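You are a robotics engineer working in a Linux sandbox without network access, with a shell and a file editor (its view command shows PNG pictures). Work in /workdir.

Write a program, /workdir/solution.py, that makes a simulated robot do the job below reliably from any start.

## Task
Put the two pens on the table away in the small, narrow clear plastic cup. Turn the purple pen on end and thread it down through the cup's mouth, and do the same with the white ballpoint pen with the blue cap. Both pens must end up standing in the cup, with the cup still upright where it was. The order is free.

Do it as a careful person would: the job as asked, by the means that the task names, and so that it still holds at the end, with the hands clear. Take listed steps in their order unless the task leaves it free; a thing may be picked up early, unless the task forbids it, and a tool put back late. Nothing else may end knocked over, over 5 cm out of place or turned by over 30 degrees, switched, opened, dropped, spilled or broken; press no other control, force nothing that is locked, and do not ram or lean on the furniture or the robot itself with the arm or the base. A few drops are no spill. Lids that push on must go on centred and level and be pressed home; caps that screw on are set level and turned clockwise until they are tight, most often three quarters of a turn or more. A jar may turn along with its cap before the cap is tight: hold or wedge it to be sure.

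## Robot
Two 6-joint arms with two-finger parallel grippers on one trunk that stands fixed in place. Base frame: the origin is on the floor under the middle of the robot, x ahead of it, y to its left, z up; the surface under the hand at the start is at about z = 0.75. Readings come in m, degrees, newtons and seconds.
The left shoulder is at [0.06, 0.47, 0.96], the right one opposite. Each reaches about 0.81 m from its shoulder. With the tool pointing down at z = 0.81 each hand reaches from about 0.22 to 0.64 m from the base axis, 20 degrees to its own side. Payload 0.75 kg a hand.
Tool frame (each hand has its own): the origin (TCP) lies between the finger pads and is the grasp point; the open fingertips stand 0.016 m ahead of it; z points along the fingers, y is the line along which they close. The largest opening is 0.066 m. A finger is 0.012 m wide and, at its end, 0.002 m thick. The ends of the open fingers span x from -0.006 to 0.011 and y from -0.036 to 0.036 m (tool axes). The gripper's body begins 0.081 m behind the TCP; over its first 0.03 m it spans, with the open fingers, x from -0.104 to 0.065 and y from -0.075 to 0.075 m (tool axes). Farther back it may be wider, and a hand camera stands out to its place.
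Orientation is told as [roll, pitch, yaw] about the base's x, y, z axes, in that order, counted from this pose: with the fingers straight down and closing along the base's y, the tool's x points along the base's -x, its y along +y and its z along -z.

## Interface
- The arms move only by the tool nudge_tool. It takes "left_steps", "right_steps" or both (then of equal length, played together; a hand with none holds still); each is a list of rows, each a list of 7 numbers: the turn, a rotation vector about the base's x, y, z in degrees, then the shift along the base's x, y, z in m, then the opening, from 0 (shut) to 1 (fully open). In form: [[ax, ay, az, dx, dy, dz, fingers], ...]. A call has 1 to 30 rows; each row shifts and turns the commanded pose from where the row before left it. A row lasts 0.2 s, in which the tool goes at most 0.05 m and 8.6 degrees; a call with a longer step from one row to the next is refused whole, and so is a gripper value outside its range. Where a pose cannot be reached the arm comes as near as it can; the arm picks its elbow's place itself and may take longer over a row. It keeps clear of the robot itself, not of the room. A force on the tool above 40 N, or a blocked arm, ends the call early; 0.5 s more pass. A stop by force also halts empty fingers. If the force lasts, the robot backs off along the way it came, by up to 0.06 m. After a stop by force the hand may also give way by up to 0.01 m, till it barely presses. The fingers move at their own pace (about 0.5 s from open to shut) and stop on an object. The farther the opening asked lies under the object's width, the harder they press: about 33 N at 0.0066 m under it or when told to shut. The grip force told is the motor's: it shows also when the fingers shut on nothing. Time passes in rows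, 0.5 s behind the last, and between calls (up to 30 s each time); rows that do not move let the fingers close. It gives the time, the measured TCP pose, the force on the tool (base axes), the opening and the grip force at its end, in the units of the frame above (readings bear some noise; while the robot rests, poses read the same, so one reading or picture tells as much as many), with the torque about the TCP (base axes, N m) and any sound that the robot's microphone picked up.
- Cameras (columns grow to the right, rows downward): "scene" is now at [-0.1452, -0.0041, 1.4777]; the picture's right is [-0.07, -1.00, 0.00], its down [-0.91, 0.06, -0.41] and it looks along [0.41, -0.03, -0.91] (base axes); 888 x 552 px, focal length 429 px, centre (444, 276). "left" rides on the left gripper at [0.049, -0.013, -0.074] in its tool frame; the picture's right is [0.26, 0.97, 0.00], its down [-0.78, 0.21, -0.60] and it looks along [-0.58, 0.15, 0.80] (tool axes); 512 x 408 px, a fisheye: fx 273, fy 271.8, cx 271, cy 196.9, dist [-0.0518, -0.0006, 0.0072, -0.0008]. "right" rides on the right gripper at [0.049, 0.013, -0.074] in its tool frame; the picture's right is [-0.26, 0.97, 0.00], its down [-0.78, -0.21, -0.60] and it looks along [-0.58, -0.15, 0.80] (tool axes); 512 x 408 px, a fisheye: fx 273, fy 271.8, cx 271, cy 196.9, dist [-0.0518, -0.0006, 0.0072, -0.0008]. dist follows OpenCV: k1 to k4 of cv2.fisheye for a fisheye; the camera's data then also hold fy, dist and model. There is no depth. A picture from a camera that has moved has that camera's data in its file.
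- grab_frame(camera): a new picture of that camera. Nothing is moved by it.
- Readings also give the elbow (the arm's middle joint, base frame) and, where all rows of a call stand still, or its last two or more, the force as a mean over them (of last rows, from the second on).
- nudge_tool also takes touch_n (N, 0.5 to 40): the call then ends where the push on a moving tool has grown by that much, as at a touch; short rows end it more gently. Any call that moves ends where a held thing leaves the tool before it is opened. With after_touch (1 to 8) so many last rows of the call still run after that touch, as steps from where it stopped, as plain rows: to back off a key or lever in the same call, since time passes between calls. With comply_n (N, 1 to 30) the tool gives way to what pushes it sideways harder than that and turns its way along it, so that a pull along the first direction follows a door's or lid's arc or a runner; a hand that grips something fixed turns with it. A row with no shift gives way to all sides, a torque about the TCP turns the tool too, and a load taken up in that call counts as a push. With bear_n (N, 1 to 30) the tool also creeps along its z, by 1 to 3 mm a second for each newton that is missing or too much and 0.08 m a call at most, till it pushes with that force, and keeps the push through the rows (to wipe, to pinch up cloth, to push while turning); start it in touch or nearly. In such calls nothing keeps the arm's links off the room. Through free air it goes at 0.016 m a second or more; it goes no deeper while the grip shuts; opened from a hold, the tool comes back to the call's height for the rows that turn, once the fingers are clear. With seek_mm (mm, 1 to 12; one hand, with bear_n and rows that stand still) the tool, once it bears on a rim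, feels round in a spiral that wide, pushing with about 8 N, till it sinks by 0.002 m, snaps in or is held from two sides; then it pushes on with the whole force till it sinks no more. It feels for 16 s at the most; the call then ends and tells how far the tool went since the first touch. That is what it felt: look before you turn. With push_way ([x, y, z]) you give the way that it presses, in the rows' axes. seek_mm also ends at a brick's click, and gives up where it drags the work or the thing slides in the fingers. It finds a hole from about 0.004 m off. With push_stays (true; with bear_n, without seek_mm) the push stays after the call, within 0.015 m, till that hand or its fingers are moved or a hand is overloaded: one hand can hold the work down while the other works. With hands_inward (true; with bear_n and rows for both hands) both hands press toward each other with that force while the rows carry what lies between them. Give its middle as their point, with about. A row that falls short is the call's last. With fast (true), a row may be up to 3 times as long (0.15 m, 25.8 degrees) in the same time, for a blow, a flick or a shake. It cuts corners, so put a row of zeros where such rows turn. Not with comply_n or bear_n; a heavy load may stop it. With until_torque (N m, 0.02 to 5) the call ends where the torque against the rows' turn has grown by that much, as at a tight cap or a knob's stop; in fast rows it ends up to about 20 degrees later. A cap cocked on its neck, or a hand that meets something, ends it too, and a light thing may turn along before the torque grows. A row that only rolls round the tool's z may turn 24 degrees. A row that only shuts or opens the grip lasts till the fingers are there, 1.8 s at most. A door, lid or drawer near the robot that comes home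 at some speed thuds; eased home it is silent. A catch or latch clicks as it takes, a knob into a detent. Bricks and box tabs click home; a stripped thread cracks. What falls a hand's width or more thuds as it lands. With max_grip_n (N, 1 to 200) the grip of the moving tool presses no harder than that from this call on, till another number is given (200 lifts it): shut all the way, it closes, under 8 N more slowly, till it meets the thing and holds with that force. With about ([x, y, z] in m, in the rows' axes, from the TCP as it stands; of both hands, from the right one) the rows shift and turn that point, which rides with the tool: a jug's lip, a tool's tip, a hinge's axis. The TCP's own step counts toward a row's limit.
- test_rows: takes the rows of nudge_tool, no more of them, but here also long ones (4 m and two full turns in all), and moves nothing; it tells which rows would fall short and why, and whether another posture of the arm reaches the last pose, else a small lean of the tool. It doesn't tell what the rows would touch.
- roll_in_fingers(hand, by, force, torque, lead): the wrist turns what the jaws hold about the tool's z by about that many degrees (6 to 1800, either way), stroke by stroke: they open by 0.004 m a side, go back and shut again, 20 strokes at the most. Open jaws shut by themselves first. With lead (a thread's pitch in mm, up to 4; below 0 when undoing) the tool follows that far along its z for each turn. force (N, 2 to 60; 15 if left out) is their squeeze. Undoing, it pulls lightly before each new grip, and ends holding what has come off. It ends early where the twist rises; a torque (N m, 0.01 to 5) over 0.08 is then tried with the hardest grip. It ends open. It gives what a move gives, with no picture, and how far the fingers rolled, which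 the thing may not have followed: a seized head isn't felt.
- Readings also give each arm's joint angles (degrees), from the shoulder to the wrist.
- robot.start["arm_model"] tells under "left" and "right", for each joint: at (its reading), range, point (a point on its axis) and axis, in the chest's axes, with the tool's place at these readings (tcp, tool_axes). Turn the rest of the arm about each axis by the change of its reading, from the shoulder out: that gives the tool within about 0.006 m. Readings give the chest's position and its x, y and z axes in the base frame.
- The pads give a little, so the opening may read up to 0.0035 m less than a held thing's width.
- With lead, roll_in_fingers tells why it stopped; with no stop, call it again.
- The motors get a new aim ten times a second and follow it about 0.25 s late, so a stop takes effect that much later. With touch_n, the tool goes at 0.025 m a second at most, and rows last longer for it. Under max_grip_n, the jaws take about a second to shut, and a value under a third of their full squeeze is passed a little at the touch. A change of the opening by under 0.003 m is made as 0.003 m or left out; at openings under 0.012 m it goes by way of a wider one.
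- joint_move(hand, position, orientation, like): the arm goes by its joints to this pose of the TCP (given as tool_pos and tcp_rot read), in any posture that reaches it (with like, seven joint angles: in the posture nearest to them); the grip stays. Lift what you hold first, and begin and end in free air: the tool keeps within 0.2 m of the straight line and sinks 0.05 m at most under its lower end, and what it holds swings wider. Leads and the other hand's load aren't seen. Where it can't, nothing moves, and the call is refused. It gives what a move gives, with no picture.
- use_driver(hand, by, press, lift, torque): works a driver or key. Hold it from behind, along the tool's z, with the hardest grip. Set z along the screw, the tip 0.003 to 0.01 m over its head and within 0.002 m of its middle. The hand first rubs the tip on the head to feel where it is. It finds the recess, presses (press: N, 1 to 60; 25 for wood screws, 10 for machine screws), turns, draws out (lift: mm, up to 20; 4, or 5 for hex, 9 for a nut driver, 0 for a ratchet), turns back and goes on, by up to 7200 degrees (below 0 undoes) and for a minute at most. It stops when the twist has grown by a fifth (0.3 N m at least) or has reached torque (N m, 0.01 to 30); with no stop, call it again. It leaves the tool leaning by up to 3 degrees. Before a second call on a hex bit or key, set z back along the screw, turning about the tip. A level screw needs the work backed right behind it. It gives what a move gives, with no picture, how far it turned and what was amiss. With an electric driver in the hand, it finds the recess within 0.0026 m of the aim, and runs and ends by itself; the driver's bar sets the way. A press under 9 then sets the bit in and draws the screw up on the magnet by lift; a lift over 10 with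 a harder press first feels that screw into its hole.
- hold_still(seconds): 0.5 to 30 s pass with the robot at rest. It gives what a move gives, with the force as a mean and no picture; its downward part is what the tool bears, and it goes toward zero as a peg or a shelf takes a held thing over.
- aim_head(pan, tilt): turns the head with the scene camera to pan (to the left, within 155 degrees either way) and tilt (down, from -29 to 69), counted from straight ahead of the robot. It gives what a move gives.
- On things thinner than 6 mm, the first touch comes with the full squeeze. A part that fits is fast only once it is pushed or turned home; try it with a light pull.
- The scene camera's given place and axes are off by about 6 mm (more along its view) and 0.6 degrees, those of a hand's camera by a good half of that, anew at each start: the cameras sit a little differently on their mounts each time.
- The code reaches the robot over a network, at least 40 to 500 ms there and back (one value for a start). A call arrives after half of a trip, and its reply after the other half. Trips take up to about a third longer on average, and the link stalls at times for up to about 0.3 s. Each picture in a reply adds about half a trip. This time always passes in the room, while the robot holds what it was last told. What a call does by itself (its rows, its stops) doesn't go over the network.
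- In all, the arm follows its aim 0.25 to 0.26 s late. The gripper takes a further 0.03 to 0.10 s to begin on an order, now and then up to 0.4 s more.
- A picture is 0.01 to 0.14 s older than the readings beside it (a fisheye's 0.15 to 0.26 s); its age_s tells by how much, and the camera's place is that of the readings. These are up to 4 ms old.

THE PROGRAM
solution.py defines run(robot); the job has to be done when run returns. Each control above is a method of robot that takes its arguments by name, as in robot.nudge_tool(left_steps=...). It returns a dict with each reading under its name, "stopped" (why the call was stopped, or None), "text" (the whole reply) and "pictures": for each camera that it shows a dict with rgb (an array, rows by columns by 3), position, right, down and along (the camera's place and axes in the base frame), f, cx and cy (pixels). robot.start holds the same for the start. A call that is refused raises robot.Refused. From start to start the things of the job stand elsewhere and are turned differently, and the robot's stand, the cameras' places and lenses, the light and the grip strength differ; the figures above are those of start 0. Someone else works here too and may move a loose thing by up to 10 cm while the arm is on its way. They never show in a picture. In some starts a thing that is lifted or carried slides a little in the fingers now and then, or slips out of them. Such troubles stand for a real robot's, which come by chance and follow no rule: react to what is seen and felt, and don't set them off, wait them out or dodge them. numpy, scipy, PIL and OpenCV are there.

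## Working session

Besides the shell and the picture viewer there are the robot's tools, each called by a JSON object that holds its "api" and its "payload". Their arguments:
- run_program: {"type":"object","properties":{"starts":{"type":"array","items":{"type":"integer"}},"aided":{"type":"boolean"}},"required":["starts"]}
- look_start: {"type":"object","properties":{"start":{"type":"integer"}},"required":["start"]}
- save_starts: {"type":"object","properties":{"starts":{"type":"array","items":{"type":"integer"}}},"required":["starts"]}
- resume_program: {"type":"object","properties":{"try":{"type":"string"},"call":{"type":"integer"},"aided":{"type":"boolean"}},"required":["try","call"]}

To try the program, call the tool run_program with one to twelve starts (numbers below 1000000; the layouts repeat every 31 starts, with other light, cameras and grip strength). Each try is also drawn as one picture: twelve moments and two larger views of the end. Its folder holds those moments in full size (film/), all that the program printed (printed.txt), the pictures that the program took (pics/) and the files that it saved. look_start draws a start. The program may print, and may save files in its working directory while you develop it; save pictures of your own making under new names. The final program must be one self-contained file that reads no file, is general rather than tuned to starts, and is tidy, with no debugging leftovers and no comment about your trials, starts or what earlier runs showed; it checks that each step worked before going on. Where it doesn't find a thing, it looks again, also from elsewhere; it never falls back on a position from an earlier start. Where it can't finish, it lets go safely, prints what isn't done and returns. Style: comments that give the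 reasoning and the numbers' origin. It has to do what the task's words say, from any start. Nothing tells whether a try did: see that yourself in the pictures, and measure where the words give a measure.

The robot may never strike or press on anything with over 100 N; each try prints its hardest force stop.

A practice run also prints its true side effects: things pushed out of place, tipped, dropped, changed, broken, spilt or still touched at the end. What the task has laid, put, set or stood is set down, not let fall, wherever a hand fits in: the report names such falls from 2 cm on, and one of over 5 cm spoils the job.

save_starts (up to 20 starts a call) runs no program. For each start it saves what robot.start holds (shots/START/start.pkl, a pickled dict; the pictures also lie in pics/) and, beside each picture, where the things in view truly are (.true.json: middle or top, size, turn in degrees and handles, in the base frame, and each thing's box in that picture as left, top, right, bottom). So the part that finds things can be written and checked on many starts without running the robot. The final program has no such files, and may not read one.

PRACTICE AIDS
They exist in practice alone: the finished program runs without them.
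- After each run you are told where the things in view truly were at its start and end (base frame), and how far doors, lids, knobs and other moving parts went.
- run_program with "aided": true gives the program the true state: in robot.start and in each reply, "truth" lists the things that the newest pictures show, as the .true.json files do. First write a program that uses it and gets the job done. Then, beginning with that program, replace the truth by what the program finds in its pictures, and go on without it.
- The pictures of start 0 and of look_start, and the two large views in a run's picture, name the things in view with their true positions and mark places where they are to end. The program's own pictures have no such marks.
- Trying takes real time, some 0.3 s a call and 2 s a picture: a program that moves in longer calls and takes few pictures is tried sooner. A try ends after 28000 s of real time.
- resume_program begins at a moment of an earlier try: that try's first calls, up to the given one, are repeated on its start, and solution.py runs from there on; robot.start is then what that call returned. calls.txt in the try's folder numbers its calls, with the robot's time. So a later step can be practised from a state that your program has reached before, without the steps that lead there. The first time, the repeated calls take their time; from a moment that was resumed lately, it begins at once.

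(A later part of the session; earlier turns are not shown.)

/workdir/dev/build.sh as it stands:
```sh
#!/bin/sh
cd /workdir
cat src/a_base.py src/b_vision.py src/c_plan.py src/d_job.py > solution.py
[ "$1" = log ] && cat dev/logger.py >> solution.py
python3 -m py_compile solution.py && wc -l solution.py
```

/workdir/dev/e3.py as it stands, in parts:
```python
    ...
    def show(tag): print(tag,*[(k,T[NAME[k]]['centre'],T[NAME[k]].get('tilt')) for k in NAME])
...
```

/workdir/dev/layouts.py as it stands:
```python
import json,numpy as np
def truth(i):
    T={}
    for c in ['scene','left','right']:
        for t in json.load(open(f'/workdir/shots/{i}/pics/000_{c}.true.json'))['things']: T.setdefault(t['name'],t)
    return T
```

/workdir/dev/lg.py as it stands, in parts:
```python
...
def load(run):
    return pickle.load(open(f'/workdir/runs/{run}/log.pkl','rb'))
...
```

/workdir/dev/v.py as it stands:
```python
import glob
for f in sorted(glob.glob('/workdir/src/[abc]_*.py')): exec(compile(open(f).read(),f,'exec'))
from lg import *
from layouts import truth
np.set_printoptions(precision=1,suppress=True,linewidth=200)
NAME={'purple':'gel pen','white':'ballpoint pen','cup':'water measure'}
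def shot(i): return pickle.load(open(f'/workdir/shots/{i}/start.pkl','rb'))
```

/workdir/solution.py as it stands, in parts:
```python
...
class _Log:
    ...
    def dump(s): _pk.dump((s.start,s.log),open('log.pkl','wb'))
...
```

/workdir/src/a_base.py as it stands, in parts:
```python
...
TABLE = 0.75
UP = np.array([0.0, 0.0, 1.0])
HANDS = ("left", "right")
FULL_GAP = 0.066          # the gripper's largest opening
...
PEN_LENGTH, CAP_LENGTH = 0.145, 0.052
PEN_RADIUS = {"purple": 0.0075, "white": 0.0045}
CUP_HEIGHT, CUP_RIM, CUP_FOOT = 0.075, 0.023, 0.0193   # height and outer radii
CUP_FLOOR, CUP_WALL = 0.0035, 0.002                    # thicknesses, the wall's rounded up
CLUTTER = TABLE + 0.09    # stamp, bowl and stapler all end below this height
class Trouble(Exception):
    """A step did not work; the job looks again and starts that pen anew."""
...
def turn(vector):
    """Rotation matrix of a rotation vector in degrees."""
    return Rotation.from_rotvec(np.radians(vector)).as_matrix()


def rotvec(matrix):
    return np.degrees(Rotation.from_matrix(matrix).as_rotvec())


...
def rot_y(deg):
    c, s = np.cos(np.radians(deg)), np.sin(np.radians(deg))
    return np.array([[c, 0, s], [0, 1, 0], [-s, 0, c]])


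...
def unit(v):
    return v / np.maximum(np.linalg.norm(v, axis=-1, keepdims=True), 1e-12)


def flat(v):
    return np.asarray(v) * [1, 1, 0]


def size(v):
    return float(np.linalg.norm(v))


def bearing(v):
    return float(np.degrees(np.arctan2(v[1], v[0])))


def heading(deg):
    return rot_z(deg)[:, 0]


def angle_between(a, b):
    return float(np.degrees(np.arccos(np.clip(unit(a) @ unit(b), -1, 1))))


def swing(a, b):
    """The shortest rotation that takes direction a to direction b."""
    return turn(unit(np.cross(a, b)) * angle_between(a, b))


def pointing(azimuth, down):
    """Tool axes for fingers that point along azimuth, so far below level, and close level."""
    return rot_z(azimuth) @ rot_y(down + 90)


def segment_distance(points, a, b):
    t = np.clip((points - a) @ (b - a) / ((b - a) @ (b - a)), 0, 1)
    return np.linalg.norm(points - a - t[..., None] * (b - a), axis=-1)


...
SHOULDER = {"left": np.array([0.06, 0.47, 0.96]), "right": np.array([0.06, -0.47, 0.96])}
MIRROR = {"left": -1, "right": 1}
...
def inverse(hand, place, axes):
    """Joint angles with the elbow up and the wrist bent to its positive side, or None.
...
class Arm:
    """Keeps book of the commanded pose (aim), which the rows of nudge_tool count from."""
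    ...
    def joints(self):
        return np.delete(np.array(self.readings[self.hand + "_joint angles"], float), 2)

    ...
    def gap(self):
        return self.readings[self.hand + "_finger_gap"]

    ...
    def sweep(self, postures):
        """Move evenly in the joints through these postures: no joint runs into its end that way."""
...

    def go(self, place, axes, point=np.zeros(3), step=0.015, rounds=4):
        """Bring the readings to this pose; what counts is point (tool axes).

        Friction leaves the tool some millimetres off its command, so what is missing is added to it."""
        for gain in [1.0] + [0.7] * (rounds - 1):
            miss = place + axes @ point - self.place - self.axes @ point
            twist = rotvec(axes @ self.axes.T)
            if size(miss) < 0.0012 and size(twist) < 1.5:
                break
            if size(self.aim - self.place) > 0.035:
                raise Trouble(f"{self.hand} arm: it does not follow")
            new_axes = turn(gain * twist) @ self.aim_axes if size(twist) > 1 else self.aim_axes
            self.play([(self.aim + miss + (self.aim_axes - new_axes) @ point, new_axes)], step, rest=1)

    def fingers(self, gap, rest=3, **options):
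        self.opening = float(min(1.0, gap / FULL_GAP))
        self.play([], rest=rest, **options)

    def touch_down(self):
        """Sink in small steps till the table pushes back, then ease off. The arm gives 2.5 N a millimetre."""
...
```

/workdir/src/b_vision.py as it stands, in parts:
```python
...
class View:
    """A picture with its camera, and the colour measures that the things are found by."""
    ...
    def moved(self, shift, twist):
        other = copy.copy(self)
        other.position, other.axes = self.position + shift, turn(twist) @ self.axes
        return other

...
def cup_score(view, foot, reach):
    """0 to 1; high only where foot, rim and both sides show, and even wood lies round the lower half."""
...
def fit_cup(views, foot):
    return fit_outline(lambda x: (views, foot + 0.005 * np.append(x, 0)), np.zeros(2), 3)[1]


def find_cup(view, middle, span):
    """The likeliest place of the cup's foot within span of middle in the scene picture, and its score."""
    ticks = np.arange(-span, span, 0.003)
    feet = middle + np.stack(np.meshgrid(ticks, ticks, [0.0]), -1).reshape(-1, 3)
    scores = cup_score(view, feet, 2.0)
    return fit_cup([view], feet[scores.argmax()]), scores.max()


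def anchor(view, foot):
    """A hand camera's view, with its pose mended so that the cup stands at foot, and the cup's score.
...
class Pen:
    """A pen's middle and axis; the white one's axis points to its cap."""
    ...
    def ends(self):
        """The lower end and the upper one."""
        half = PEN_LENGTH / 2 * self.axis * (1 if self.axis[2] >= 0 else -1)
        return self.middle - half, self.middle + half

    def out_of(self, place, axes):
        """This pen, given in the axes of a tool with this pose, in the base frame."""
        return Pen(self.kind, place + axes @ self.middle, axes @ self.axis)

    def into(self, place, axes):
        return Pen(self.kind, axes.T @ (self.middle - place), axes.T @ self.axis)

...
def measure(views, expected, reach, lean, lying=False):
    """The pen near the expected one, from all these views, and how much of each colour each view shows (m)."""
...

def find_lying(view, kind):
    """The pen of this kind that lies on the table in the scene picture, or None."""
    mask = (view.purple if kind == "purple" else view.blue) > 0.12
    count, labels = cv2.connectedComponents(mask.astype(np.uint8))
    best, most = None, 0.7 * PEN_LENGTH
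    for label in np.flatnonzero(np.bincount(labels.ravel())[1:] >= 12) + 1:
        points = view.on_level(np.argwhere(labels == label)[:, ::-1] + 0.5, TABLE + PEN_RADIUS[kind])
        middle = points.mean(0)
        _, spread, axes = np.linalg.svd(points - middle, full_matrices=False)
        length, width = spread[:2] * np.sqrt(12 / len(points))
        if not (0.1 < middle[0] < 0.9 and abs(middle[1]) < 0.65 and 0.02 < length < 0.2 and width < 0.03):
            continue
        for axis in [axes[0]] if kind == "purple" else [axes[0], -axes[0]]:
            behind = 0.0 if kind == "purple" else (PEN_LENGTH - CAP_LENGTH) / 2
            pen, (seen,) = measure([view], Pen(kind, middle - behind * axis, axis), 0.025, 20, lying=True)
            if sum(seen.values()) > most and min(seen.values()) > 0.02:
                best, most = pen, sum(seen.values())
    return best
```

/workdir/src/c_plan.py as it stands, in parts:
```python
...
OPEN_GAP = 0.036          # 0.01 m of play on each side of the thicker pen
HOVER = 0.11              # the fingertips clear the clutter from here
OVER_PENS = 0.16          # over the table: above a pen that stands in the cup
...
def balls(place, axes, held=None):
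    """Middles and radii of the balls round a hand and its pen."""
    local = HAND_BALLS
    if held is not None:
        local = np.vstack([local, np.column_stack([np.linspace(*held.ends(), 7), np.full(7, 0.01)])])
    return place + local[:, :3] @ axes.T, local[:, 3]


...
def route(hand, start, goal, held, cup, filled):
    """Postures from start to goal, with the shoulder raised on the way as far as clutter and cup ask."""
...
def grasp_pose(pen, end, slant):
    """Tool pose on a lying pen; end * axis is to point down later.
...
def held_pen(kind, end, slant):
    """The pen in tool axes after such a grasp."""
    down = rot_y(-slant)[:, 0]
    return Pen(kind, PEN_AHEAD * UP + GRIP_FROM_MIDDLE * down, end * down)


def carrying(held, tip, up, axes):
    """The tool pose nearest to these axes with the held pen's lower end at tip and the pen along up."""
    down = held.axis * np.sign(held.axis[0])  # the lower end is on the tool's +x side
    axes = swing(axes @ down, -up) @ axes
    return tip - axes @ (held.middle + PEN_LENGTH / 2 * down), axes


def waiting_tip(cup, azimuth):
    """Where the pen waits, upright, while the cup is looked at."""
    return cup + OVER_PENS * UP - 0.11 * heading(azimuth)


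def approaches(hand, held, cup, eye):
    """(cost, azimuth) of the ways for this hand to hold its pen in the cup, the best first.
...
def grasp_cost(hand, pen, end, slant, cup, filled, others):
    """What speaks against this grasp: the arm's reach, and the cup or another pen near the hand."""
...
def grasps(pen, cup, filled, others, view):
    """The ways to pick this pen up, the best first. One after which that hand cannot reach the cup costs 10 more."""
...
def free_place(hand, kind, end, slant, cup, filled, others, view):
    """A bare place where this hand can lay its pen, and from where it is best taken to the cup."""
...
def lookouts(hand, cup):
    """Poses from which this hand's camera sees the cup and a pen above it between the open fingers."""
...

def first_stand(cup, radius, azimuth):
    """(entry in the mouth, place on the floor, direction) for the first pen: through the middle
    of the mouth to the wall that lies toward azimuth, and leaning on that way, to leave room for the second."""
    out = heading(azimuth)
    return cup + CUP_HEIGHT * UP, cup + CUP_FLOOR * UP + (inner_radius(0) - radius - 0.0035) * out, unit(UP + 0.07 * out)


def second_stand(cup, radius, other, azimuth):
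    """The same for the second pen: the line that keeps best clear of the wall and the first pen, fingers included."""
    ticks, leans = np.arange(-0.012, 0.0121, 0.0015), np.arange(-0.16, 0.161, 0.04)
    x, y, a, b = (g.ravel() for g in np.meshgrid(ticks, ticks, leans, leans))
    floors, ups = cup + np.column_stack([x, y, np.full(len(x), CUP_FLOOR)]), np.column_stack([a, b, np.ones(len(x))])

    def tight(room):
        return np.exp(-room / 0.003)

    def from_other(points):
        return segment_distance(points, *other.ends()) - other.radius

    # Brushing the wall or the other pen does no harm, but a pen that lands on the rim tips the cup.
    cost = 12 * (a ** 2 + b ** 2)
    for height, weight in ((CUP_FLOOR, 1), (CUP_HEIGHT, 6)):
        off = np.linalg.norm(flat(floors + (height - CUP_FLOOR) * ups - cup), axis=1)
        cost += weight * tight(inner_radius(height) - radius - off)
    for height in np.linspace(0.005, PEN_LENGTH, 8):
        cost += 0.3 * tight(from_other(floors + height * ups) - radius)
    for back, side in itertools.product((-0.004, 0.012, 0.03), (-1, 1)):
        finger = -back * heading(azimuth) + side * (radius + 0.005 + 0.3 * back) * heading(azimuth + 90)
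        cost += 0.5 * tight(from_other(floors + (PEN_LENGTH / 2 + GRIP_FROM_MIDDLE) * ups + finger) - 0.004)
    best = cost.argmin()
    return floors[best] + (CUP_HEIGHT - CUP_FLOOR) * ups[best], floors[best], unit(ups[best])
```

```bash
cd /workdir && cat > src/d_job.py <<'E'


# ---------------------------------------------------------------- the job
class Job:
    """One hand carries a pen; the other hand's camera and the scene camera guide it into the cup."""

    def __init__(self, robot):
        self.robot, self.readings = robot, dict(robot.start)
        self.arms = {hand: Arm(robot, hand, self.readings) for hand in HANDS}
        self.cup = None        # the middle of the cup's foot
        self.scene = None      # the last scene picture with both arms parked
        self.standing = {}     # the pens seen in the cup, by kind, counted from self.cup
        self.grasp = None      # how the pen in hand was picked up
        self.next_azimuth = None  # from where the second pen is going to come
        self.watcher = None    # (hand, shift, twist, cup's score) of the camera that is anchored on the cup
        self.failures = collections.Counter()

    # ------------------------------------------------------------ moving
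    def travel(self, arm, place, axes):
        goal = inverse(arm.hand, place, axes)
        if goal is None:
            raise Trouble(f"{arm.hand} arm: no posture for the next pose")
        if arm.joints[4] < 0:  # the wrist has flipped over; only joint_move brings it back
            above = arm.place + 0.05 * UP
            arm.joint_move(above, pointing(bearing(above - SHOULDER[arm.hand]), 70))
        start = inverse(arm.hand, arm.aim, arm.aim_axes)
        arm.sweep(route(arm.hand, arm.joints if start is None else start, goal, arm.held, self.cup, bool(self.standing)))

    def park(self, *arms):
        """Straight ahead of its shoulder an arm hides nothing of the middle of the table."""
        for arm in arms or self.arms.values():
            place = SHOULDER[arm.hand] + [0.27, 0, 0.05]
            if self.watcher and self.watcher[0] == arm.hand:
                self.watcher = None
            if size(arm.aim - place) > 0.005:
                self.travel(arm, place, pointing(0, 90))

    def back_off(self, arm):
        """Leave table and cup from wherever the hand is: a held pen straight up, empty fingers backward."""
        if arm.held is None:
            arm.fingers(max(arm.gap, 0.027))
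            arm.shift(-0.05 * arm.axes[:, 2], 0.012)
        points, radii = balls(arm.place, arm.axes, arm.held)
        rise = (TABLE + OVER_PENS if arm.held else CLUTTER + 0.02) - np.min(points[:, 2] - radii)
        while rise > 0.005 and inverse(arm.hand, arm.aim + rise * UP, arm.aim_axes) is None:
            rise -= 0.01
        if rise > 0.005:
            arm.shift(rise * UP, 0.02)

    # ------------------------------------------------------------ looking
    def look(self, camera):
        return View(self.robot.grab_frame(camera=camera)["pictures"][camera])

    def table_views(self):
        """The scene picture; if that does not do, pictures from each hand over the table."""
        yield self.scene
        for arm, x in itertools.product(self.arms.values(), (0.28, 0.45)):
            arm.opening = 1.0 if arm.held is None else arm.opening
            self.travel(arm, np.array([x, -0.15 * MIRROR[arm.hand], 1.02]), pointing(0, 90))
            view = self.look(arm.hand)
            self.park(arm)
            yield view

    def survey(self):
        """Park the arms, take the scene picture and find the cup."""
        self.park()
        self.scene = self.look("scene")
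        for view in self.table_views():
            # The cup scores 0.55 to 0.85, other things and bare wood up to 0.45.
            cup, score = find_cup(view, np.array([0.48, 0, TABLE]), 0.32)
            if view is not self.scene and score > 0.5:
                cup, score = find_cup(self.scene, cup, 0.04)[0], score
            elif self.cup is not None and score < 0.6:  # pens in the cup lower its score
                near, near_score = find_cup(view, self.cup, 0.015)
                cup, score = (near, near_score + 0.15) if near_score + 0.15 > score else (cup, score)
            if score > 0.47:
                self.cup = cup
                return
        raise Trouble("no upright cup is to be seen")

    def cup_has_moved(self):
        """Someone may have moved the cup: follows it, unless an arm hides it."""
        view = self.look("scene")
        cup, score = find_cup(view, self.cup, 0.14)
        if score < 0.5:
            return False
        moved, self.cup = size(cup - self.cup) > 0.015, cup
        return moved

    def lying_pen(self, kind):
        for view in self.table_views():
            pen = find_lying(view, kind, self.cup)
            if pen is not None:
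                return pen
        return None

    def watch(self, hand, skip=0):
        """Set this hand's camera on the cup. Glare beside the cup spoils the fit, so it tries several places."""
        arm, poses = self.arms[hand], lookouts(hand, self.cup)
        arm.opening = 1.0

        def anchored(pose):
            self.travel(arm, *pose)
            view = self.look(hand)
            mended, score = anchor(view, self.cup)
            self.watcher = hand, mended.position - view.position, rotvec(mended.axes @ view.axes.T), score
            return score

        scores = []
        for k in range(len(poses)):
            scores.append(anchored(poses[(k + skip) % len(poses)]))
            if scores[-1] > 0.45:
                return
        if max(scores, default=0) < 0.25 or anchored(poses[(np.argmax(scores) + skip) % len(poses)]) < 0.22:
            raise Trouble(f"the {hand} camera does not find the cup")

    def cup_views(self):
        """New pictures from the watching hand and the head. They follow the cup if it was nudged."""
        hand, shift, twist, score = self.watcher
        views = [self.look(hand).moved(shift, twist), self.look("scene")]
        cup = fit_cup(views, self.cup)
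        if cup_score(views[0], cup, 2.5) < 0.5 * score:
            raise Trouble("the cup is no longer as it stood")
        self.cup = cup
        return views

    def inspect(self, expected):
        """Find out which of these pens, given as they are expected, stand in the cup."""
        views = self.cup_views()
        for pen in expected:
            self.standing.pop(pen.kind, None)
            # A pen that leans right across the cup is 22 degrees off upright.
            pen, seen = measure(views, Pen(pen.kind, self.cup + pen.middle, pen.axis), 0.03, 28)
            pen.middle = pen.middle - self.cup
            low, high = pen.ends()
            at_rim = low + (high - low) * (CUP_HEIGHT - low[2]) / max(high[2] - low[2], 0.01)
            if well_seen(seen) and abs(low[2]) < 0.02 and max(size(flat(low)), size(flat(at_rim))) < CUP_RIM:
                self.standing[pen.kind] = pen

    def see_held(self, arm, reach, lean):
        """Measure the held pen against the cup. Its place in the tool then takes in sag and slip alike."""
        views = self.cup_views()
        pen, seen = measure(views, arm.held.out_of(arm.place, arm.axes), reach, lean)
        if well_seen(seen):
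            arm.held = pen.into(arm.place, arm.axes)
        return well_seen(seen)

    # ------------------------------------------------------------ picking up
    def choose(self):
        """The next pen and its grasp. The pen that a filled cup would hinder more goes first."""
        pens = [pen for pen in map(self.lying_pen, [k for k in PEN_RADIUS if k not in self.standing]) if pen]
        choices = []
        for pen in pens:
            others = [other for other in pens if other is not pen]
            now = grasps(pen, self.cup, bool(self.standing), others, self.scene)
            later = [grasps(other, self.cup, True, [], self.scene)[:1] for other in others]
            if now:
                grasp = min(now, key=lambda g: g.cost + 0.7 * self.failures[pen.kind, g.hand, g.end])
                choices.append((grasp.cost + sum(g[0].cost if g else 20 for g in later), pen, grasp, later))
        if not choices:
            raise Trouble("no pen lies where a hand can take it")
        _, pen, grasp, later = min(choices, key=lambda choice: choice[0])
        hand = later[0][0].hand if later and later[0] else grasp.hand
        self.next_azimuth = bearing(self.cup - SHOULDER[hand]) + MIRROR[hand] * 22
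        return pen, grasp

    def pick(self, pen, grasp):
        arm, planned = self.arms[grasp.hand], pen
        place, axes = grasp_pose(pen, grasp.end, grasp.slant)
        arm.opening = OPEN_GAP / FULL_GAP
        self.travel(arm, place + HOVER * UP, axes)
        if self.cup_has_moved():
            raise Trouble("the cup has been moved")
        # The hand's own camera sees the pen as it lies to the fingers, whatever the readings are off by.
        for height, reach in ((0.04, 0.04), (0.035, 0.025), (0.035, 0.025), (0.035, 0.025)):
            last, (pen, (seen,)) = pen, measure([self.look(arm.hand)], pen, reach, 16, lying=True)
            if sum(seen.values()) < 0.035:
                raise Trouble(f"the {pen.kind} pen no longer lies where it was")
            if size(pen.middle - planned.middle) > 0.035 and not np.isfinite(
                    grasp_cost(arm.hand, pen, grasp.end, grasp.slant, self.cup, bool(self.standing), [])):
                raise Trouble(f"the {pen.kind} pen has been moved")
            place, axes = grasp_pose(pen, grasp.end, grasp.slant)
            if height < 0.04 and size(pen.middle - last.middle) < 0.01:
                break
            arm.go(place + height * UP, axes, step=0.02, rounds=2)
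        arm.go(place + 0.009 * UP, axes, step=0.01)
        arm.touch_down()
        arm.fingers(0, rest=6, max_grip_n=22)
        if abs(arm.gap - 2 * pen.radius) > 0.0045:
            self.failures[pen.kind, grasp.hand, grasp.end] += 1
            raise Trouble(f"the fingers have missed the {pen.kind} pen")
        arm.held, self.grasp = held_pen(pen.kind, grasp.end, grasp.slant), grasp
        arm.shift(HOVER * UP, 0.02)

    def lay_down(self, arm):
        """Put the held pen on a bare part of the table, from where it can be taken better."""
        self.survey()
        kind, end, slant = arm.held.kind, self.grasp.end, self.grasp.slant
        others = [find_lying(self.scene, other, self.cup) for other in PEN_RADIUS if other != kind]
        pen = free_place(arm.hand, kind, end, slant, self.cup, bool(self.standing), [p for p in others if p], self.scene)
        if pen is None:
            raise Trouble("there is no free place on the table")
        place, axes = grasp_pose(pen, end, slant)
        self.travel(arm, place + HOVER * UP, axes)
        arm.go(place + 0.012 * UP, axes, rounds=2)
        arm.touch_down()
        arm.held = None
        self.back_off(arm)

    # ------------------------------------------------------------ putting in
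    def bring(self, arm, tries):
        """Turn the pen on end beside the cup. Returns the hand's azimuth, or None if it cannot reach the cup."""
        for _ in range(3):
            ways = approaches(arm.hand, held_pen(arm.held.kind, self.grasp.end, self.grasp.slant), self.cup, self.scene.position)
            if not ways:
                return None
            azimuth = ways[tries % min(len(ways), 3)][1]
            self.travel(arm, *carrying(arm.held, waiting_tip(self.cup, azimuth), UP, pointing(azimuth, 0)))
            if not self.cup_has_moved():
                return azimuth
        raise Trouble("the cup does not stay in one place")

    def insert(self, arm, azimuth, tries):
        kind, radius = arm.held.kind, arm.held.radius
        self.watch(next(hand for hand in HANDS if hand != arm.hand), tries)
        first = list(self.standing.values())
        if first:
            self.inspect(first)
        if self.standing:
            other = next(iter(self.standing.values()))
            entry, floor, up = second_stand(radius, other, azimuth)
            inward = unit(flat(0.25 * other.ends()[0] + 0.75 * other.ends()[1] - entry))
        elif first:
            raise Trouble("the first pen is not to be seen in the cup")
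        else:
            entry, floor, up = first_stand(radius, self.next_azimuth)
            inward = heading(azimuth)

        def steer(tip, **options):
            """Bring the pen's lower end to tip, which counts from the cup's foot."""
            arm.go(*carrying(arm.held, self.cup + tip, up, pointing(azimuth, 0)), lower_end(arm.held), **options)

        def see(reach, lean):
            if not self.see_held(arm, reach, lean):
                raise Trouble(f"the {kind} pen is not to be seen in the hand")

        # Sag can put the lower end 0.035 m and the pen 15 degrees off the readings, so the first look
        # is taken above all that could be hit. Then the pen sinks beside the cup and moves in over the rim.
        gate = flat(entry) - 0.03 * inward
        steer(gate + OVER_PENS * UP, step=0.025, rounds=1)
        see(0.04, 24)
        steer(gate + OVER_PENS * UP, rounds=1)
        steer(gate + (CUP_HEIGHT + 0.022) * UP, rounds=2)
        see(0.02, 10)
        over = entry + 0.012 * up
        for allowed in (0.0025, 0.0025, 0.003, 0.0035, 0.004):  # the entry is 0.005 m or more clear of the rim
            steer(over, step=0.008)
            see(0.02, 10)
            low, high = arm.held.out_of(arm.place - self.cup, arm.axes).ends()
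            if size(flat(low - over)) < allowed and abs(low[2] - over[2]) < 0.006 and angle_between(high - low, up) < 4:
                break
        else:
            raise Trouble(f"the {kind} pen does not come to rest over the mouth")
        steer(entry - 0.003 * up, step=0.005, rounds=2)
        inside = entry - 0.018 * up
        # In the cup the pen is dimmed and may be hidden by the other one; then the last measure holds.
        for share, check in ((0, True), (0.4, False), (0.75, True), (1, False)):
            steer(inside + share * (floor + 0.003 * UP - inside), step=0.005, rounds=2)
            if check:
                self.see_held(arm, 0.012, 6)
                low = arm.held.out_of(arm.place - self.cup, arm.axes).ends()[0]
                if size(flat(low)) > CUP_RIM:
                    raise Trouble(f"the {kind} pen has missed the mouth")
        released, arm.held = arm.held.out_of(arm.place - self.cup, arm.axes), None
        arm.fingers(arm.gap + 0.012, rest=4)
        arm.shift(-0.05 * heading(azimuth) + 0.01 * UP, 0.01)
        first, self.standing[kind] = list(self.standing.values()), released
        arm.shift(-0.03 * heading(azimuth) + 0.08 * UP)
        self.park(arm)
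        self.inspect(first + [released])

    # ------------------------------------------------------------ the whole
    def take_stock(self, tries):
        """After a mishap: which pens stand in the cup? One that slipped may well have dropped into it."""
        self.watch(sorted(HANDS, key=lambda hand: size(self.cup - SHOULDER[hand]))[tries % 2], tries // 2)
        for kind in PEN_RADIUS:
            for way in (1, -1):
                known = self.standing.get(kind)
                self.inspect([known or Pen(kind, (CUP_FLOOR + PEN_LENGTH / 2) * UP, way * UP)])
                if kind in self.standing:
                    break
        self.park()

    def step(self):
        """Take one pen a stage further: from the table into the hand, or from there into the cup."""
        arm = next((arm for arm in self.arms.values() if arm.held), None)
        if arm is None:
            self.survey()
            if any(kind not in self.standing and find_lying(self.scene, kind, self.cup) is None for kind in PEN_RADIUS):
                self.take_stock(self.failures["stock"])
                self.failures["stock"] += 1
            if len(self.standing) < 2:
                self.failures["insert"] = 0
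                self.pick(*self.choose())
            return
        tries = self.failures["insert"]
        self.failures["insert"] += 1
        if tries:
            self.survey()
        azimuth = self.bring(arm, tries) if tries < 3 else None
        if azimuth is None:
            self.failures[arm.held.kind, arm.hand, self.grasp.end] += 1
            self.lay_down(arm)
        else:
            self.insert(arm, azimuth, tries)

    def clear_away(self):
        for arm in self.arms.values():
            try:
                if arm.place[2] < 1.0 or arm.held:
                    self.back_off(arm)
                self.park(arm)
            except Trouble as trouble:
                print(trouble)

    def do(self):
        self.robot.aim_head(pan=0, tilt=50)  # the whole table, with the cup near the picture's middle
        for _ in range(18):  # four steps if nothing goes wrong
            try:
                self.step()
            except Trouble as trouble:
                print("Starting this step anew:", trouble)
                self.clear_away()
            if len(self.standing) == 2:
                break
        for arm in self.arms.values():
            try:
                if arm.held:
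                    self.lay_down(arm)
            except Trouble as trouble:
                print(trouble)
        self.clear_away()
        for kind in PEN_RADIUS:
            print(f"The {kind} pen stands in the cup." if kind in self.standing else f"Not done: the {kind} pen is not seen in the cup.")


def run(robot):
    Job(robot).do()
E
python3 - <<'E'
s=open('/workdir/src/c_plan.py').read()
s=s.replace('''def carrying(held, tip, up, axes):
    """The tool pose nearest to these axes with the held pen's lower end at tip and the pen along up."""
    down = held.axis * np.sign(held.axis[0])  # the lower end is on the tool's +x side
    axes = swing(axes @ down, -up) @ axes
    return tip - axes @ (held.middle + PEN_LENGTH / 2 * down), axes
''','''def lower_end(held):
    """In tool axes; it is the end on the tool's +x side."""
    return held.middle + PEN_LENGTH / 2 * np.sign(held.axis[0]) * held.axis


def carrying(held, tip, up, axes):
    """The tool pose nearest to these axes with the held pen's lower end at tip and the pen along up."""
    axes = swing(axes @ (held.middle - lower_end(held)), up) @ axes
    return tip - axes @ lower_end(held), axes
''')
s=s.replace("def first_stand(cup, radius, azimuth)","def first_stand(radius, azimuth)").replace('''"""(entry in the mouth, place on the floor, direction) for the first pen: through the middle
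    of the mouth to the wall that lies toward azimuth, and leaning on that way, to leave room for the second."""''','''"""(entry in the mouth, place on the floor, direction) for the first pen, counted from the cup's foot.

    It goes through the middle of the mouth to the wall toward azimuth, and leans that way: that leaves room for the second."""''')
s=s.replace("return cup + CUP_HEIGHT * UP, cup + CUP_FLOOR * UP +","return CUP_HEIGHT * UP, CUP_FLOOR * UP +")
s=s.replace("def second_stand(cup, radius,","def second_stand(radius,").replace("floors, ups = cup + np.column_stack","floors, ups = np.column_stack").replace("* ups - cup), axis=1)","* ups), axis=1)")
open('/workdir/src/c_plan.py','w').write(s)
s=open('/workdir/src/b_vision.py').read()
s=s.replace('''def find_lying(view, kind):
    """The pen of this kind that lies on the table in the scene picture, or None."""''','''def well_seen(seen):
    """Each view has to show 0.03 m of the pen, and they have to show its purple or its blue cap."""
    return all(sum(s.values()) >= 0.03 for s in seen) and sum(s.get("purple", 0) + s.get("blue", 0) for s in seen) >= 0.024


def find_lying(view, kind, cup):
    """The pen of this kind that lies on the table in this picture, or None."""''')
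s=s.replace("best, most = None, 0.7 * PEN_LENGTH","best, most = None, 0.6 * PEN_LENGTH")
s=s.replace('''            if sum(seen.values()) > most and min(seen.values()) > 0.02:
''','''            # A pen in the cup looks like one that lies behind it and points at its foot.
            in_cup = segment_distance(cup, pen.middle - 0.11 * pen.axis, pen.middle + 0.11 * pen.axis) < CUP_RIM and (
                (pen.middle - cup) @ flat(cup - view.position) > 0)
            if sum(seen.values()) > most and min(seen.values()) > 0.02 and not in_cup:
''')
open('/workdir/src/b_vision.py','w').write(s)
s=open('/workdir/src/a_base.py').read()
s=s.replace('''    def go(self,''','''    def joint_move(self, place, axes):
        roll_pitch_yaw = Rotation.from_matrix(axes @ np.diag([-1.0, 1.0, -1.0])).as_euler("xyz", degrees=True)
        q = inverse(self.hand, place, axes)
        like = {} if q is None else {"like": np.insert(q, 2, 0).tolist()}
        try:
            self.readings.update(self.robot.joint_move(
                hand=self.hand, position=place.tolist(), orientation=roll_pitch_yaw.tolist(), **like))
        except self.robot.Refused as refusal:
            raise Trouble(f"{self.hand} arm: {refusal}")
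        self.aim, self.aim_axes = self.place, self.axes

    def go(self,''')
open('/workdir/src/a_base.py','w').write(s)
E
cat > dev/logger.py <<'E'


import pickle as _pk, builtins as _bi, inspect as _in, traceback as _tb
_out=open('out.txt','w');_S={}
_NAME={'purple':'gel pen','white':'ballpoint pen','cup':'water measure'}
def _p(*a):
    _bi.print('[%d]'%len(_S['r'].log),*a,file=_out);_out.flush()
def print(*a,**k):
    _p('PRINT',*a);_bi.print(len(_S['r'].log),*[str(x)[:160] for x in a])
class _Log:
    def __init__(s,r): s._r=r;s.start=r.start;s.Refused=r.Refused;s.log=[];s.T={}
    def __getattr__(s,n):
        def f(**kw):
            o=getattr(s._r,n)(**kw)
            tag='/'.join(x.function for x in _in.stack(0)[1:8][::-1] if x.function not in('f','w','do','step','run','_run','look','play','<module>'))
            s.log.append((n,tag,kw,o))
            for t in o.get('truth') or []: s.T[t['name']]=t
            if o.get('stopped'): _p('STOP',o['stopped'][:200])
            return o
        return f
def _tr(k):
    T=_S['r'].T
    if _NAME[k] not in T or _NAME['cup'] not in T or 'centre' not in T[_NAME[k]] or 'centre' not in T[_NAME['cup']]: return None
    c=np.array(T[_NAME['cup']]['centre']);c[2]=.75
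    return np.array(T[_NAME[k]]['centre'])-c
def _wrap(name,show):
    f=globals()[name]
    def w(*a,**k):
        o=f(*a,**k);show(o,*a,**k);return o
    globals()[name]=w
def _m(o,views,e,reach,lean,lying=False):
    if _in.stack(0)[2].function=='find_lying': return
    p,seen=o;j=_S['j'];sn=[[round(x*1e3) for x in y.values()] for y in seen]
    if lying: _p('hover',p.kind,'d',(p.middle-e.middle)*1e3,'turn %.1f'%(bearing(p.axis)-bearing(e.axis)),sn);return
    t=_tr(p.kind);lo,hi=p.ends()
    _p(_in.stack(0)[2].function,p.kind,'tip',(lo-j.cup)*1e3,'lean',np.degrees((hi-lo)[:2]/(hi-lo)[2]),'dtip',(lo-e.ends()[0])*1e3,sn,'' if t is None else 'ERR %s'%((p.middle-j.cup-t)*1e3),'cup',j.cup[:2]*1e3)
_wrap('measure',_m)
_wrap('anchor',lambda o,v,f:_p('anchor %.2f'%o[1],(o[0].position-v.position)*1e3,rotvec(o[0].axes@v.axes.T)))
_wrap('find_cup',lambda o,v,m,s:_p('cup %.2f'%o[1],o[0][:2]*1e3,s))
_wrap('second_stand',lambda o,r,ot,az:_p('second',o[0][:2]*1e3,o[1][:2]*1e3,np.degrees(o[2][:2]),'az',round(az)))
_pick=Job.pick
def _pk2(s,pen,g):
    _p('pick',pen.kind,pen.middle[:2]*1e3,g);_pick(s,pen,g);_p('gap',s.arms[g.hand].gap)
Job.pick=_pk2
def run(robot):
    np.set_printoptions(suppress=True,linewidth=200,precision=1)
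    r=_S['r']=_Log(robot);j=_S['j']=Job(r)
    try: j.do()
    except Exception: _p(_tb.format_exc());raise
    finally: _pk.dump((r.start,r.log),open('log.pkl','wb'))
E
dev/build.sh log && python3 - <<'E'
import sys; sys.path.insert(0,'/workdir/dev')
from v import *
for i in range(40):
    s=shot(i)
    print(i,[ (np.array(s[h+'_joint angles']).round().astype(int).tolist()[3:6],round(s[h+'_tool_pos'][2],2)) for h in HANDS],end=';') if i<8 else None
print(min(shot(i)[h+'_joint angles'][5] for i in range(40) for h in HANDS),min(shot(i)[h+'_tool_pos'][2] for i in range(40) for h in HANDS))
s,log=load('007_start1')
for n,t,kw,o in log:
    if 'reach' in o.get('text',''): print(o['text'][:500]);break
print(log[3][0],log[3][3].keys());print(log[2][3]['text'])
E
```

```text
1183 solution.py
0 [([82, 0, 97], 1.09), ([58, 0, 94], 1.01)];1 [([77, 0, 87], 1.01), ([74, 0, 92], 1.05)];2 [([73, 0, 93], 1.05), ([81, 0, 92], 1.06)];3 [([55, 0, 102], 1.07), ([74, 0, 103], 1.12)];4 [([82, 0, 86], 1.01), ([76, 0, 93], 1.05)];5 [([81, 0, 86], 1.01), ([56, 0, 100], 1.06)];6 [([59, 0, 102], 1.08), ([80, 0, 90], 1.04)];7 [([83, 0, 96], 1.09), ([68, 0, 95], 1.05)];80.6 0.997
t: 36.8
left_tool_pos: [0.4413, 0.1091, 1.0081]
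left_tcp_rot: [-0.8, -59.5, -43.2]
left_force: [2.9, 0.7, 4.7]
left_torque: [0.2, 0.4, -0.16]
left_finger_gap: 0.0081
left_gripper_force: 19.9
left_joint angles: [43.0, 5.7, 0.0, 112.7, 25.4, 2.3, -25.6]
left_elbow: [0.1249, 0.4089, 1.2532]
left hand out of reach, approached as far as the arm can: row 28 (row 28: the arm can't take that pose from this posture; short by 0.003 m and 6.0 degrees)
right_tool_pos: [0.329, -0.4701, 1.0109]
right_tcp_rot:
grab_frame dict_keys(['stopped', 'text', 'taken', 'truth', 'pictures'])
t: 7.6
left_tool_pos: [0.3305, 0.4689, 1.0114]
left_tcp_rot: [-0.8, 0.9, 0.0]
left_force: [9.5, -1.2, 1.5]
left_torque: [0.09, 0.17, 0.04]
left_finger_gap: 0.066
left_gripper_force: 0.0
left_joint angles: [-0.4, -15.2, 0.0, 115.6, 0.8, 80.6, -0.6]
left_elbow: [0.0389, 0.47, 1.265]
right_tool_pos: [0.3318, -0.4685, 1.0114]
right_tcp_rot: [0.8, 0.6, 0.2]
right_force: [13.8, 1.0, 5.3]
right_torque: [-0.07, 0.35, -0.01]
right_finger_gap: 0.066
right_gripper_force: 0.0
right_joint angles: [-0.3, -15.2, 0.0, 115.6, 0.8, 80.3, -0.7]
right_elbow: [0.039, -0.47, 1.2648]
right joints allow a turn about the tool's z of: [170.0, -170.0]
chest position: [0.0002, -0.0001, 0.96]
chest axes: [[1.0, 0.0, 0.0], [0.0, 1.0, 0.0], [0.0, 0.0, 1.0]]
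head pan, tilt: [0.1, 50.0]
```

```bash
cd /workdir && sed -i 's/^JOINT_LOW = .*/JOINT_LOW = np.array([-170, -104, 2, -170, -105, -170.0])/; s/^JOINT_HIGH = .*/JOINT_HIGH = np.array([170, 70, 178, 170, 126, 170.0])/' src/a_base.py && cat > dev/mock.py <<'E'
import glob,sys,time,pickle
sys.path.insert(0,'/workdir/dev')
for f in sorted(glob.glob('/workdir/src/[abcd]_*.py')): exec(compile(open(f).read(),f,'exec'))
from layouts import truth
np.set_printoptions(precision=1,suppress=True,linewidth=200)
NAME={'purple':'gel pen','white':'ballpoint pen'}
class R:
    class Refused(Exception): pass
    def __init__(s,i,move=None):
        s.start=pickle.load(open(f'/workdir/shots/{i}/start.pkl','rb'));T=truth(i)
        s.cup=np.array(T['water measure']['centre']);s.cup[2]=.75
        s.pens={k:Pen(k,np.array(T[n]['centre']),heading(T[n]['yaw']+90)) for k,n in NAME.items()}
        if move: move(s)
        s.pose={h:(Arm(None,h,s.start).place,Arm(None,h,s.start).axes) for h in HANDS};s.gap={h:.066 for h in HANDS};s.held={}
        s.rows=0;s.calls=0;s.pics=0;s.minpitch=180;s.maxstep=0;s.bad=0;s.low=9;s.q={h:inverse(h,*s.pose[h]) for h in HANDS};s.between=9;s.maxz=0;s.minx=9
    def aim_head(s,**k): return {}
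    def grab_frame(s,camera): s.pics+=1;return {'pictures':s.start['pictures']}
    def nudge_tool(s,**k):
        h='left' if 'left_steps' in k else 'right';s.calls+=1
        for r in k[h+'_steps']:
            assert size(r[:3])<=8.6 and size(r[3:6])<=.05
            p,M=s.pose[h];p=p+r[3:6];M=turn(r[:3])@M;s.pose[h]=p,M;s.rows+=1
            q=inverse(h,p,M)
            if q is None: s.bad+=1
            else:
                s.minpitch=min(s.minpitch,q[4]);s.maxstep=max(s.maxstep,abs(q-s.q[h]).max());s.q[h]=q
            g=r[6]*.066
            if g==0 and h not in s.held:
                for kk,pen in s.pens.items():
                    if segment_distance(p,*pen.ends())<.02:
                        L=pen.into(p,M);a=rot_y(-8)@L.axis if False else L.axis;s.held[h]=L
            if h in s.held:
                if g>2*s.held[h].radius: del s.held[h]
                else:
                    g=2*s.held[h].radius;s.pens[s.held[h].kind]=s.held[h].out_of(p,M);s.maxz=max(s.maxz,p[2]);s.minx=min(s.minx,p[0])
            s.gap[h]=g
            (a,ra),(b,rb)=[balls(*s.pose[x],s.held.get(x)) for x in HANDS]
            s.between=min(s.between,(np.linalg.norm(a[:,None]-b,axis=-1)-ra[:,None]-rb).min())
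        o={'stopped':None,'text':''}
        for h in HANDS:
            p,M=s.pose[h]
            o.update({h+'_tool_pos':p,h+'_tcp_rot':Rotation.from_matrix(M@np.diag([-1.,1,-1])).as_euler('xyz',degrees=True),h+'_finger_gap':s.gap[h],h+'_force':[0,0,max(0,.766-p[2])*2500],h+'_joint angles':np.insert(s.q[h],2,0)})
        return o
def find_cup(v,m,sp): return r.cup.copy(),.8
def fit_cup(v,f): return r.cup.copy()
def cup_score(*a): return .8
def anchor(v,f): return v,.8
def find_lying(v,k,c): p=r.pens[k];return Pen(k,p.middle,p.axis) if p.middle[2]<.77 else None
def measure(vs,e,reach,lean,lying=False):
    p=r.pens[e.kind];return Pen(e.kind,p.middle,p.axis),[{'purple':.1 if size(p.middle-e.middle)<.05 else 0}]*len(vs)
View.bare=np.ones((552,888),np.float32)
if __name__=='__main__':
  for i in map(int,sys.argv[1:]) if sys.argv[1:] else range(31):
    r=R(i);t=time.time();msgs=[];_print=__builtins__.print
    print=lambda *a:msgs.append(' '.join(map(str,a)))
    run(r);print=_print
    print(i,'rows',r.rows,'calls',r.calls,'pics',r.pics,'pitch %.0f step %.0f bad %d between %.3f maxz %.2f minx %.2f'%(r.minpitch,r.maxstep,r.bad,r.between,r.maxz,r.minx),[m for m in msgs if 'stands' not in m][:3],'%.0fs'%(time.time()-t))
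E
timeout 570 python3 dev/mock.py
```

```text
0 rows 422 calls 60 pics 38 pitch 30 step 9 bad 0 between 0.126 maxz 1.09 minx 0.29 [] 2s
1 rows 424 calls 58 pics 38 pitch 40 step 7 bad 0 between 0.098 maxz 1.11 minx 0.27 [] 2s
2 rows 407 calls 58 pics 38 pitch 37 step 7 bad 0 between 0.125 maxz 1.03 minx 0.36 [] 2s
3 rows 404 calls 59 pics 38 pitch 38 step 7 bad 0 between 0.092 maxz 1.10 minx 0.40 [] 2s
4 rows 414 calls 59 pics 38 pitch 41 step 9 bad 0 between 0.116 maxz 1.17 minx 0.30 [] 2s
5 rows 433 calls 59 pics 38 pitch 28 step 9 bad 0 between 0.103 maxz 1.11 minx 0.35 [] 2s
6 rows 448 calls 60 pics 38 pitch 29 step 6 bad 0 between 0.074 maxz 1.03 minx 0.31 [] 2s
7 rows 427 calls 60 pics 38 pitch 27 step 9 bad 0 between 0.097 maxz 1.03 minx 0.36 [] 2s
8 rows 425 calls 59 pics 38 pitch 37 step 6 bad 0 between 0.100 maxz 1.10 minx 0.29 [] 2s
9 rows 407 calls 58 pics 38 pitch 31 step 8 bad 0 between 0.102 maxz 1.11 minx 0.44 [] 2s
10 rows 423 calls 59 pics 38 pitch 38 step 7 bad 0 between 0.110 maxz 1.11 minx 0.39 [] 2s
11 rows 406 calls 58 pics 38 pitch 37 step 7 bad 0 between 0.109 maxz 1.11 minx 0.39 [] 2s
12 rows 419 calls 58 pics 38 pitch 36 step 8 bad 0 between 0.110 maxz 1.11 minx 0.37 [] 2s
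13 rows 417 calls 58 pics 38 pitch 36 step 9 bad 0 between 0.110 maxz 1.11 minx 0.37 [] 2s
14 rows 401 calls 58 pics 38 pitch 37 step 7 bad 0 between 0.116 maxz 1.09 minx 0.30 [] 2s
15 rows 416 calls 58 pics 38 pitch 29 step 9 bad 0 between 0.105 maxz 1.03 minx 0.33 [] 2s
16 rows 423 calls 59 pics 38 pitch 22 step 8 bad 0 between 0.102 maxz 1.03 minx 0.32 [] 2s
17 rows 403 calls 58 pics 38 pitch 33 step 7 bad 0 between 0.104 maxz 1.11 minx 0.25 [] 2s
18 rows 428 calls 59 pics 38 pitch 37 step 9 bad 0 between 0.076 maxz 1.17 minx 0.33 [] 2s
19 rows 414 calls 59 pics 38 pitch 26 step 6 bad 0 between 0.111 maxz 1.15 minx 0.28 [] 2s
20 rows 417 calls 59 pics 38 pitch 38 step 8 bad 0 between 0.057 maxz 1.03 minx 0.41 [] 2s
21 rows 410 calls 59 pics 38 pitch 24 step 10 bad 0 between 0.093 maxz 1.03 minx 0.34 [] 2s
22 rows 420 calls 57 pics 38 pitch 29 step 9 bad 0 between 0.093 maxz 1.04 minx 0.43 [] 2s
23 rows 427 calls 59 pics 38 pitch 33 step 8 bad 0 between 0.077 maxz 1.08 minx 0.36 [] 2s
24 rows 426 calls 58 pics 38 pitch 31 step 6 bad 0 between 0.094 maxz 1.08 minx 0.34 [] 2s
25 rows 430 calls 59 pics 38 pitch 18 step 7 bad 0 between 0.103 maxz 1.12 minx 0.26 [] 2s
26 rows 413 calls 59 pics 38 pitch 34 step 9 bad 0 between 0.099 maxz 1.09 minx 0.31 [] 2s
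27 rows 418 calls 58 pics 38 pitch 28 step 7 bad 0 between 0.099 maxz 1.12 minx 0.36 [] 2s
28 rows 408 calls 59 pics 38 pitch 28 step 8 bad 0 between 0.104 maxz 1.03 minx 0.36 [] 2s
29 rows 420 calls 58 pics 38 pitch 22 step 7 bad 0 between 0.079 maxz 1.11 minx 0.30 [] 2s
30 rows 412 calls 58 pics 38 pitch 27 step 8 bad 0 between 0.126 maxz 1.03 minx 0.34 [] 2s
```

```bash
cd /workdir && dev/build.sh log
```

```text
1183 solution.py
```

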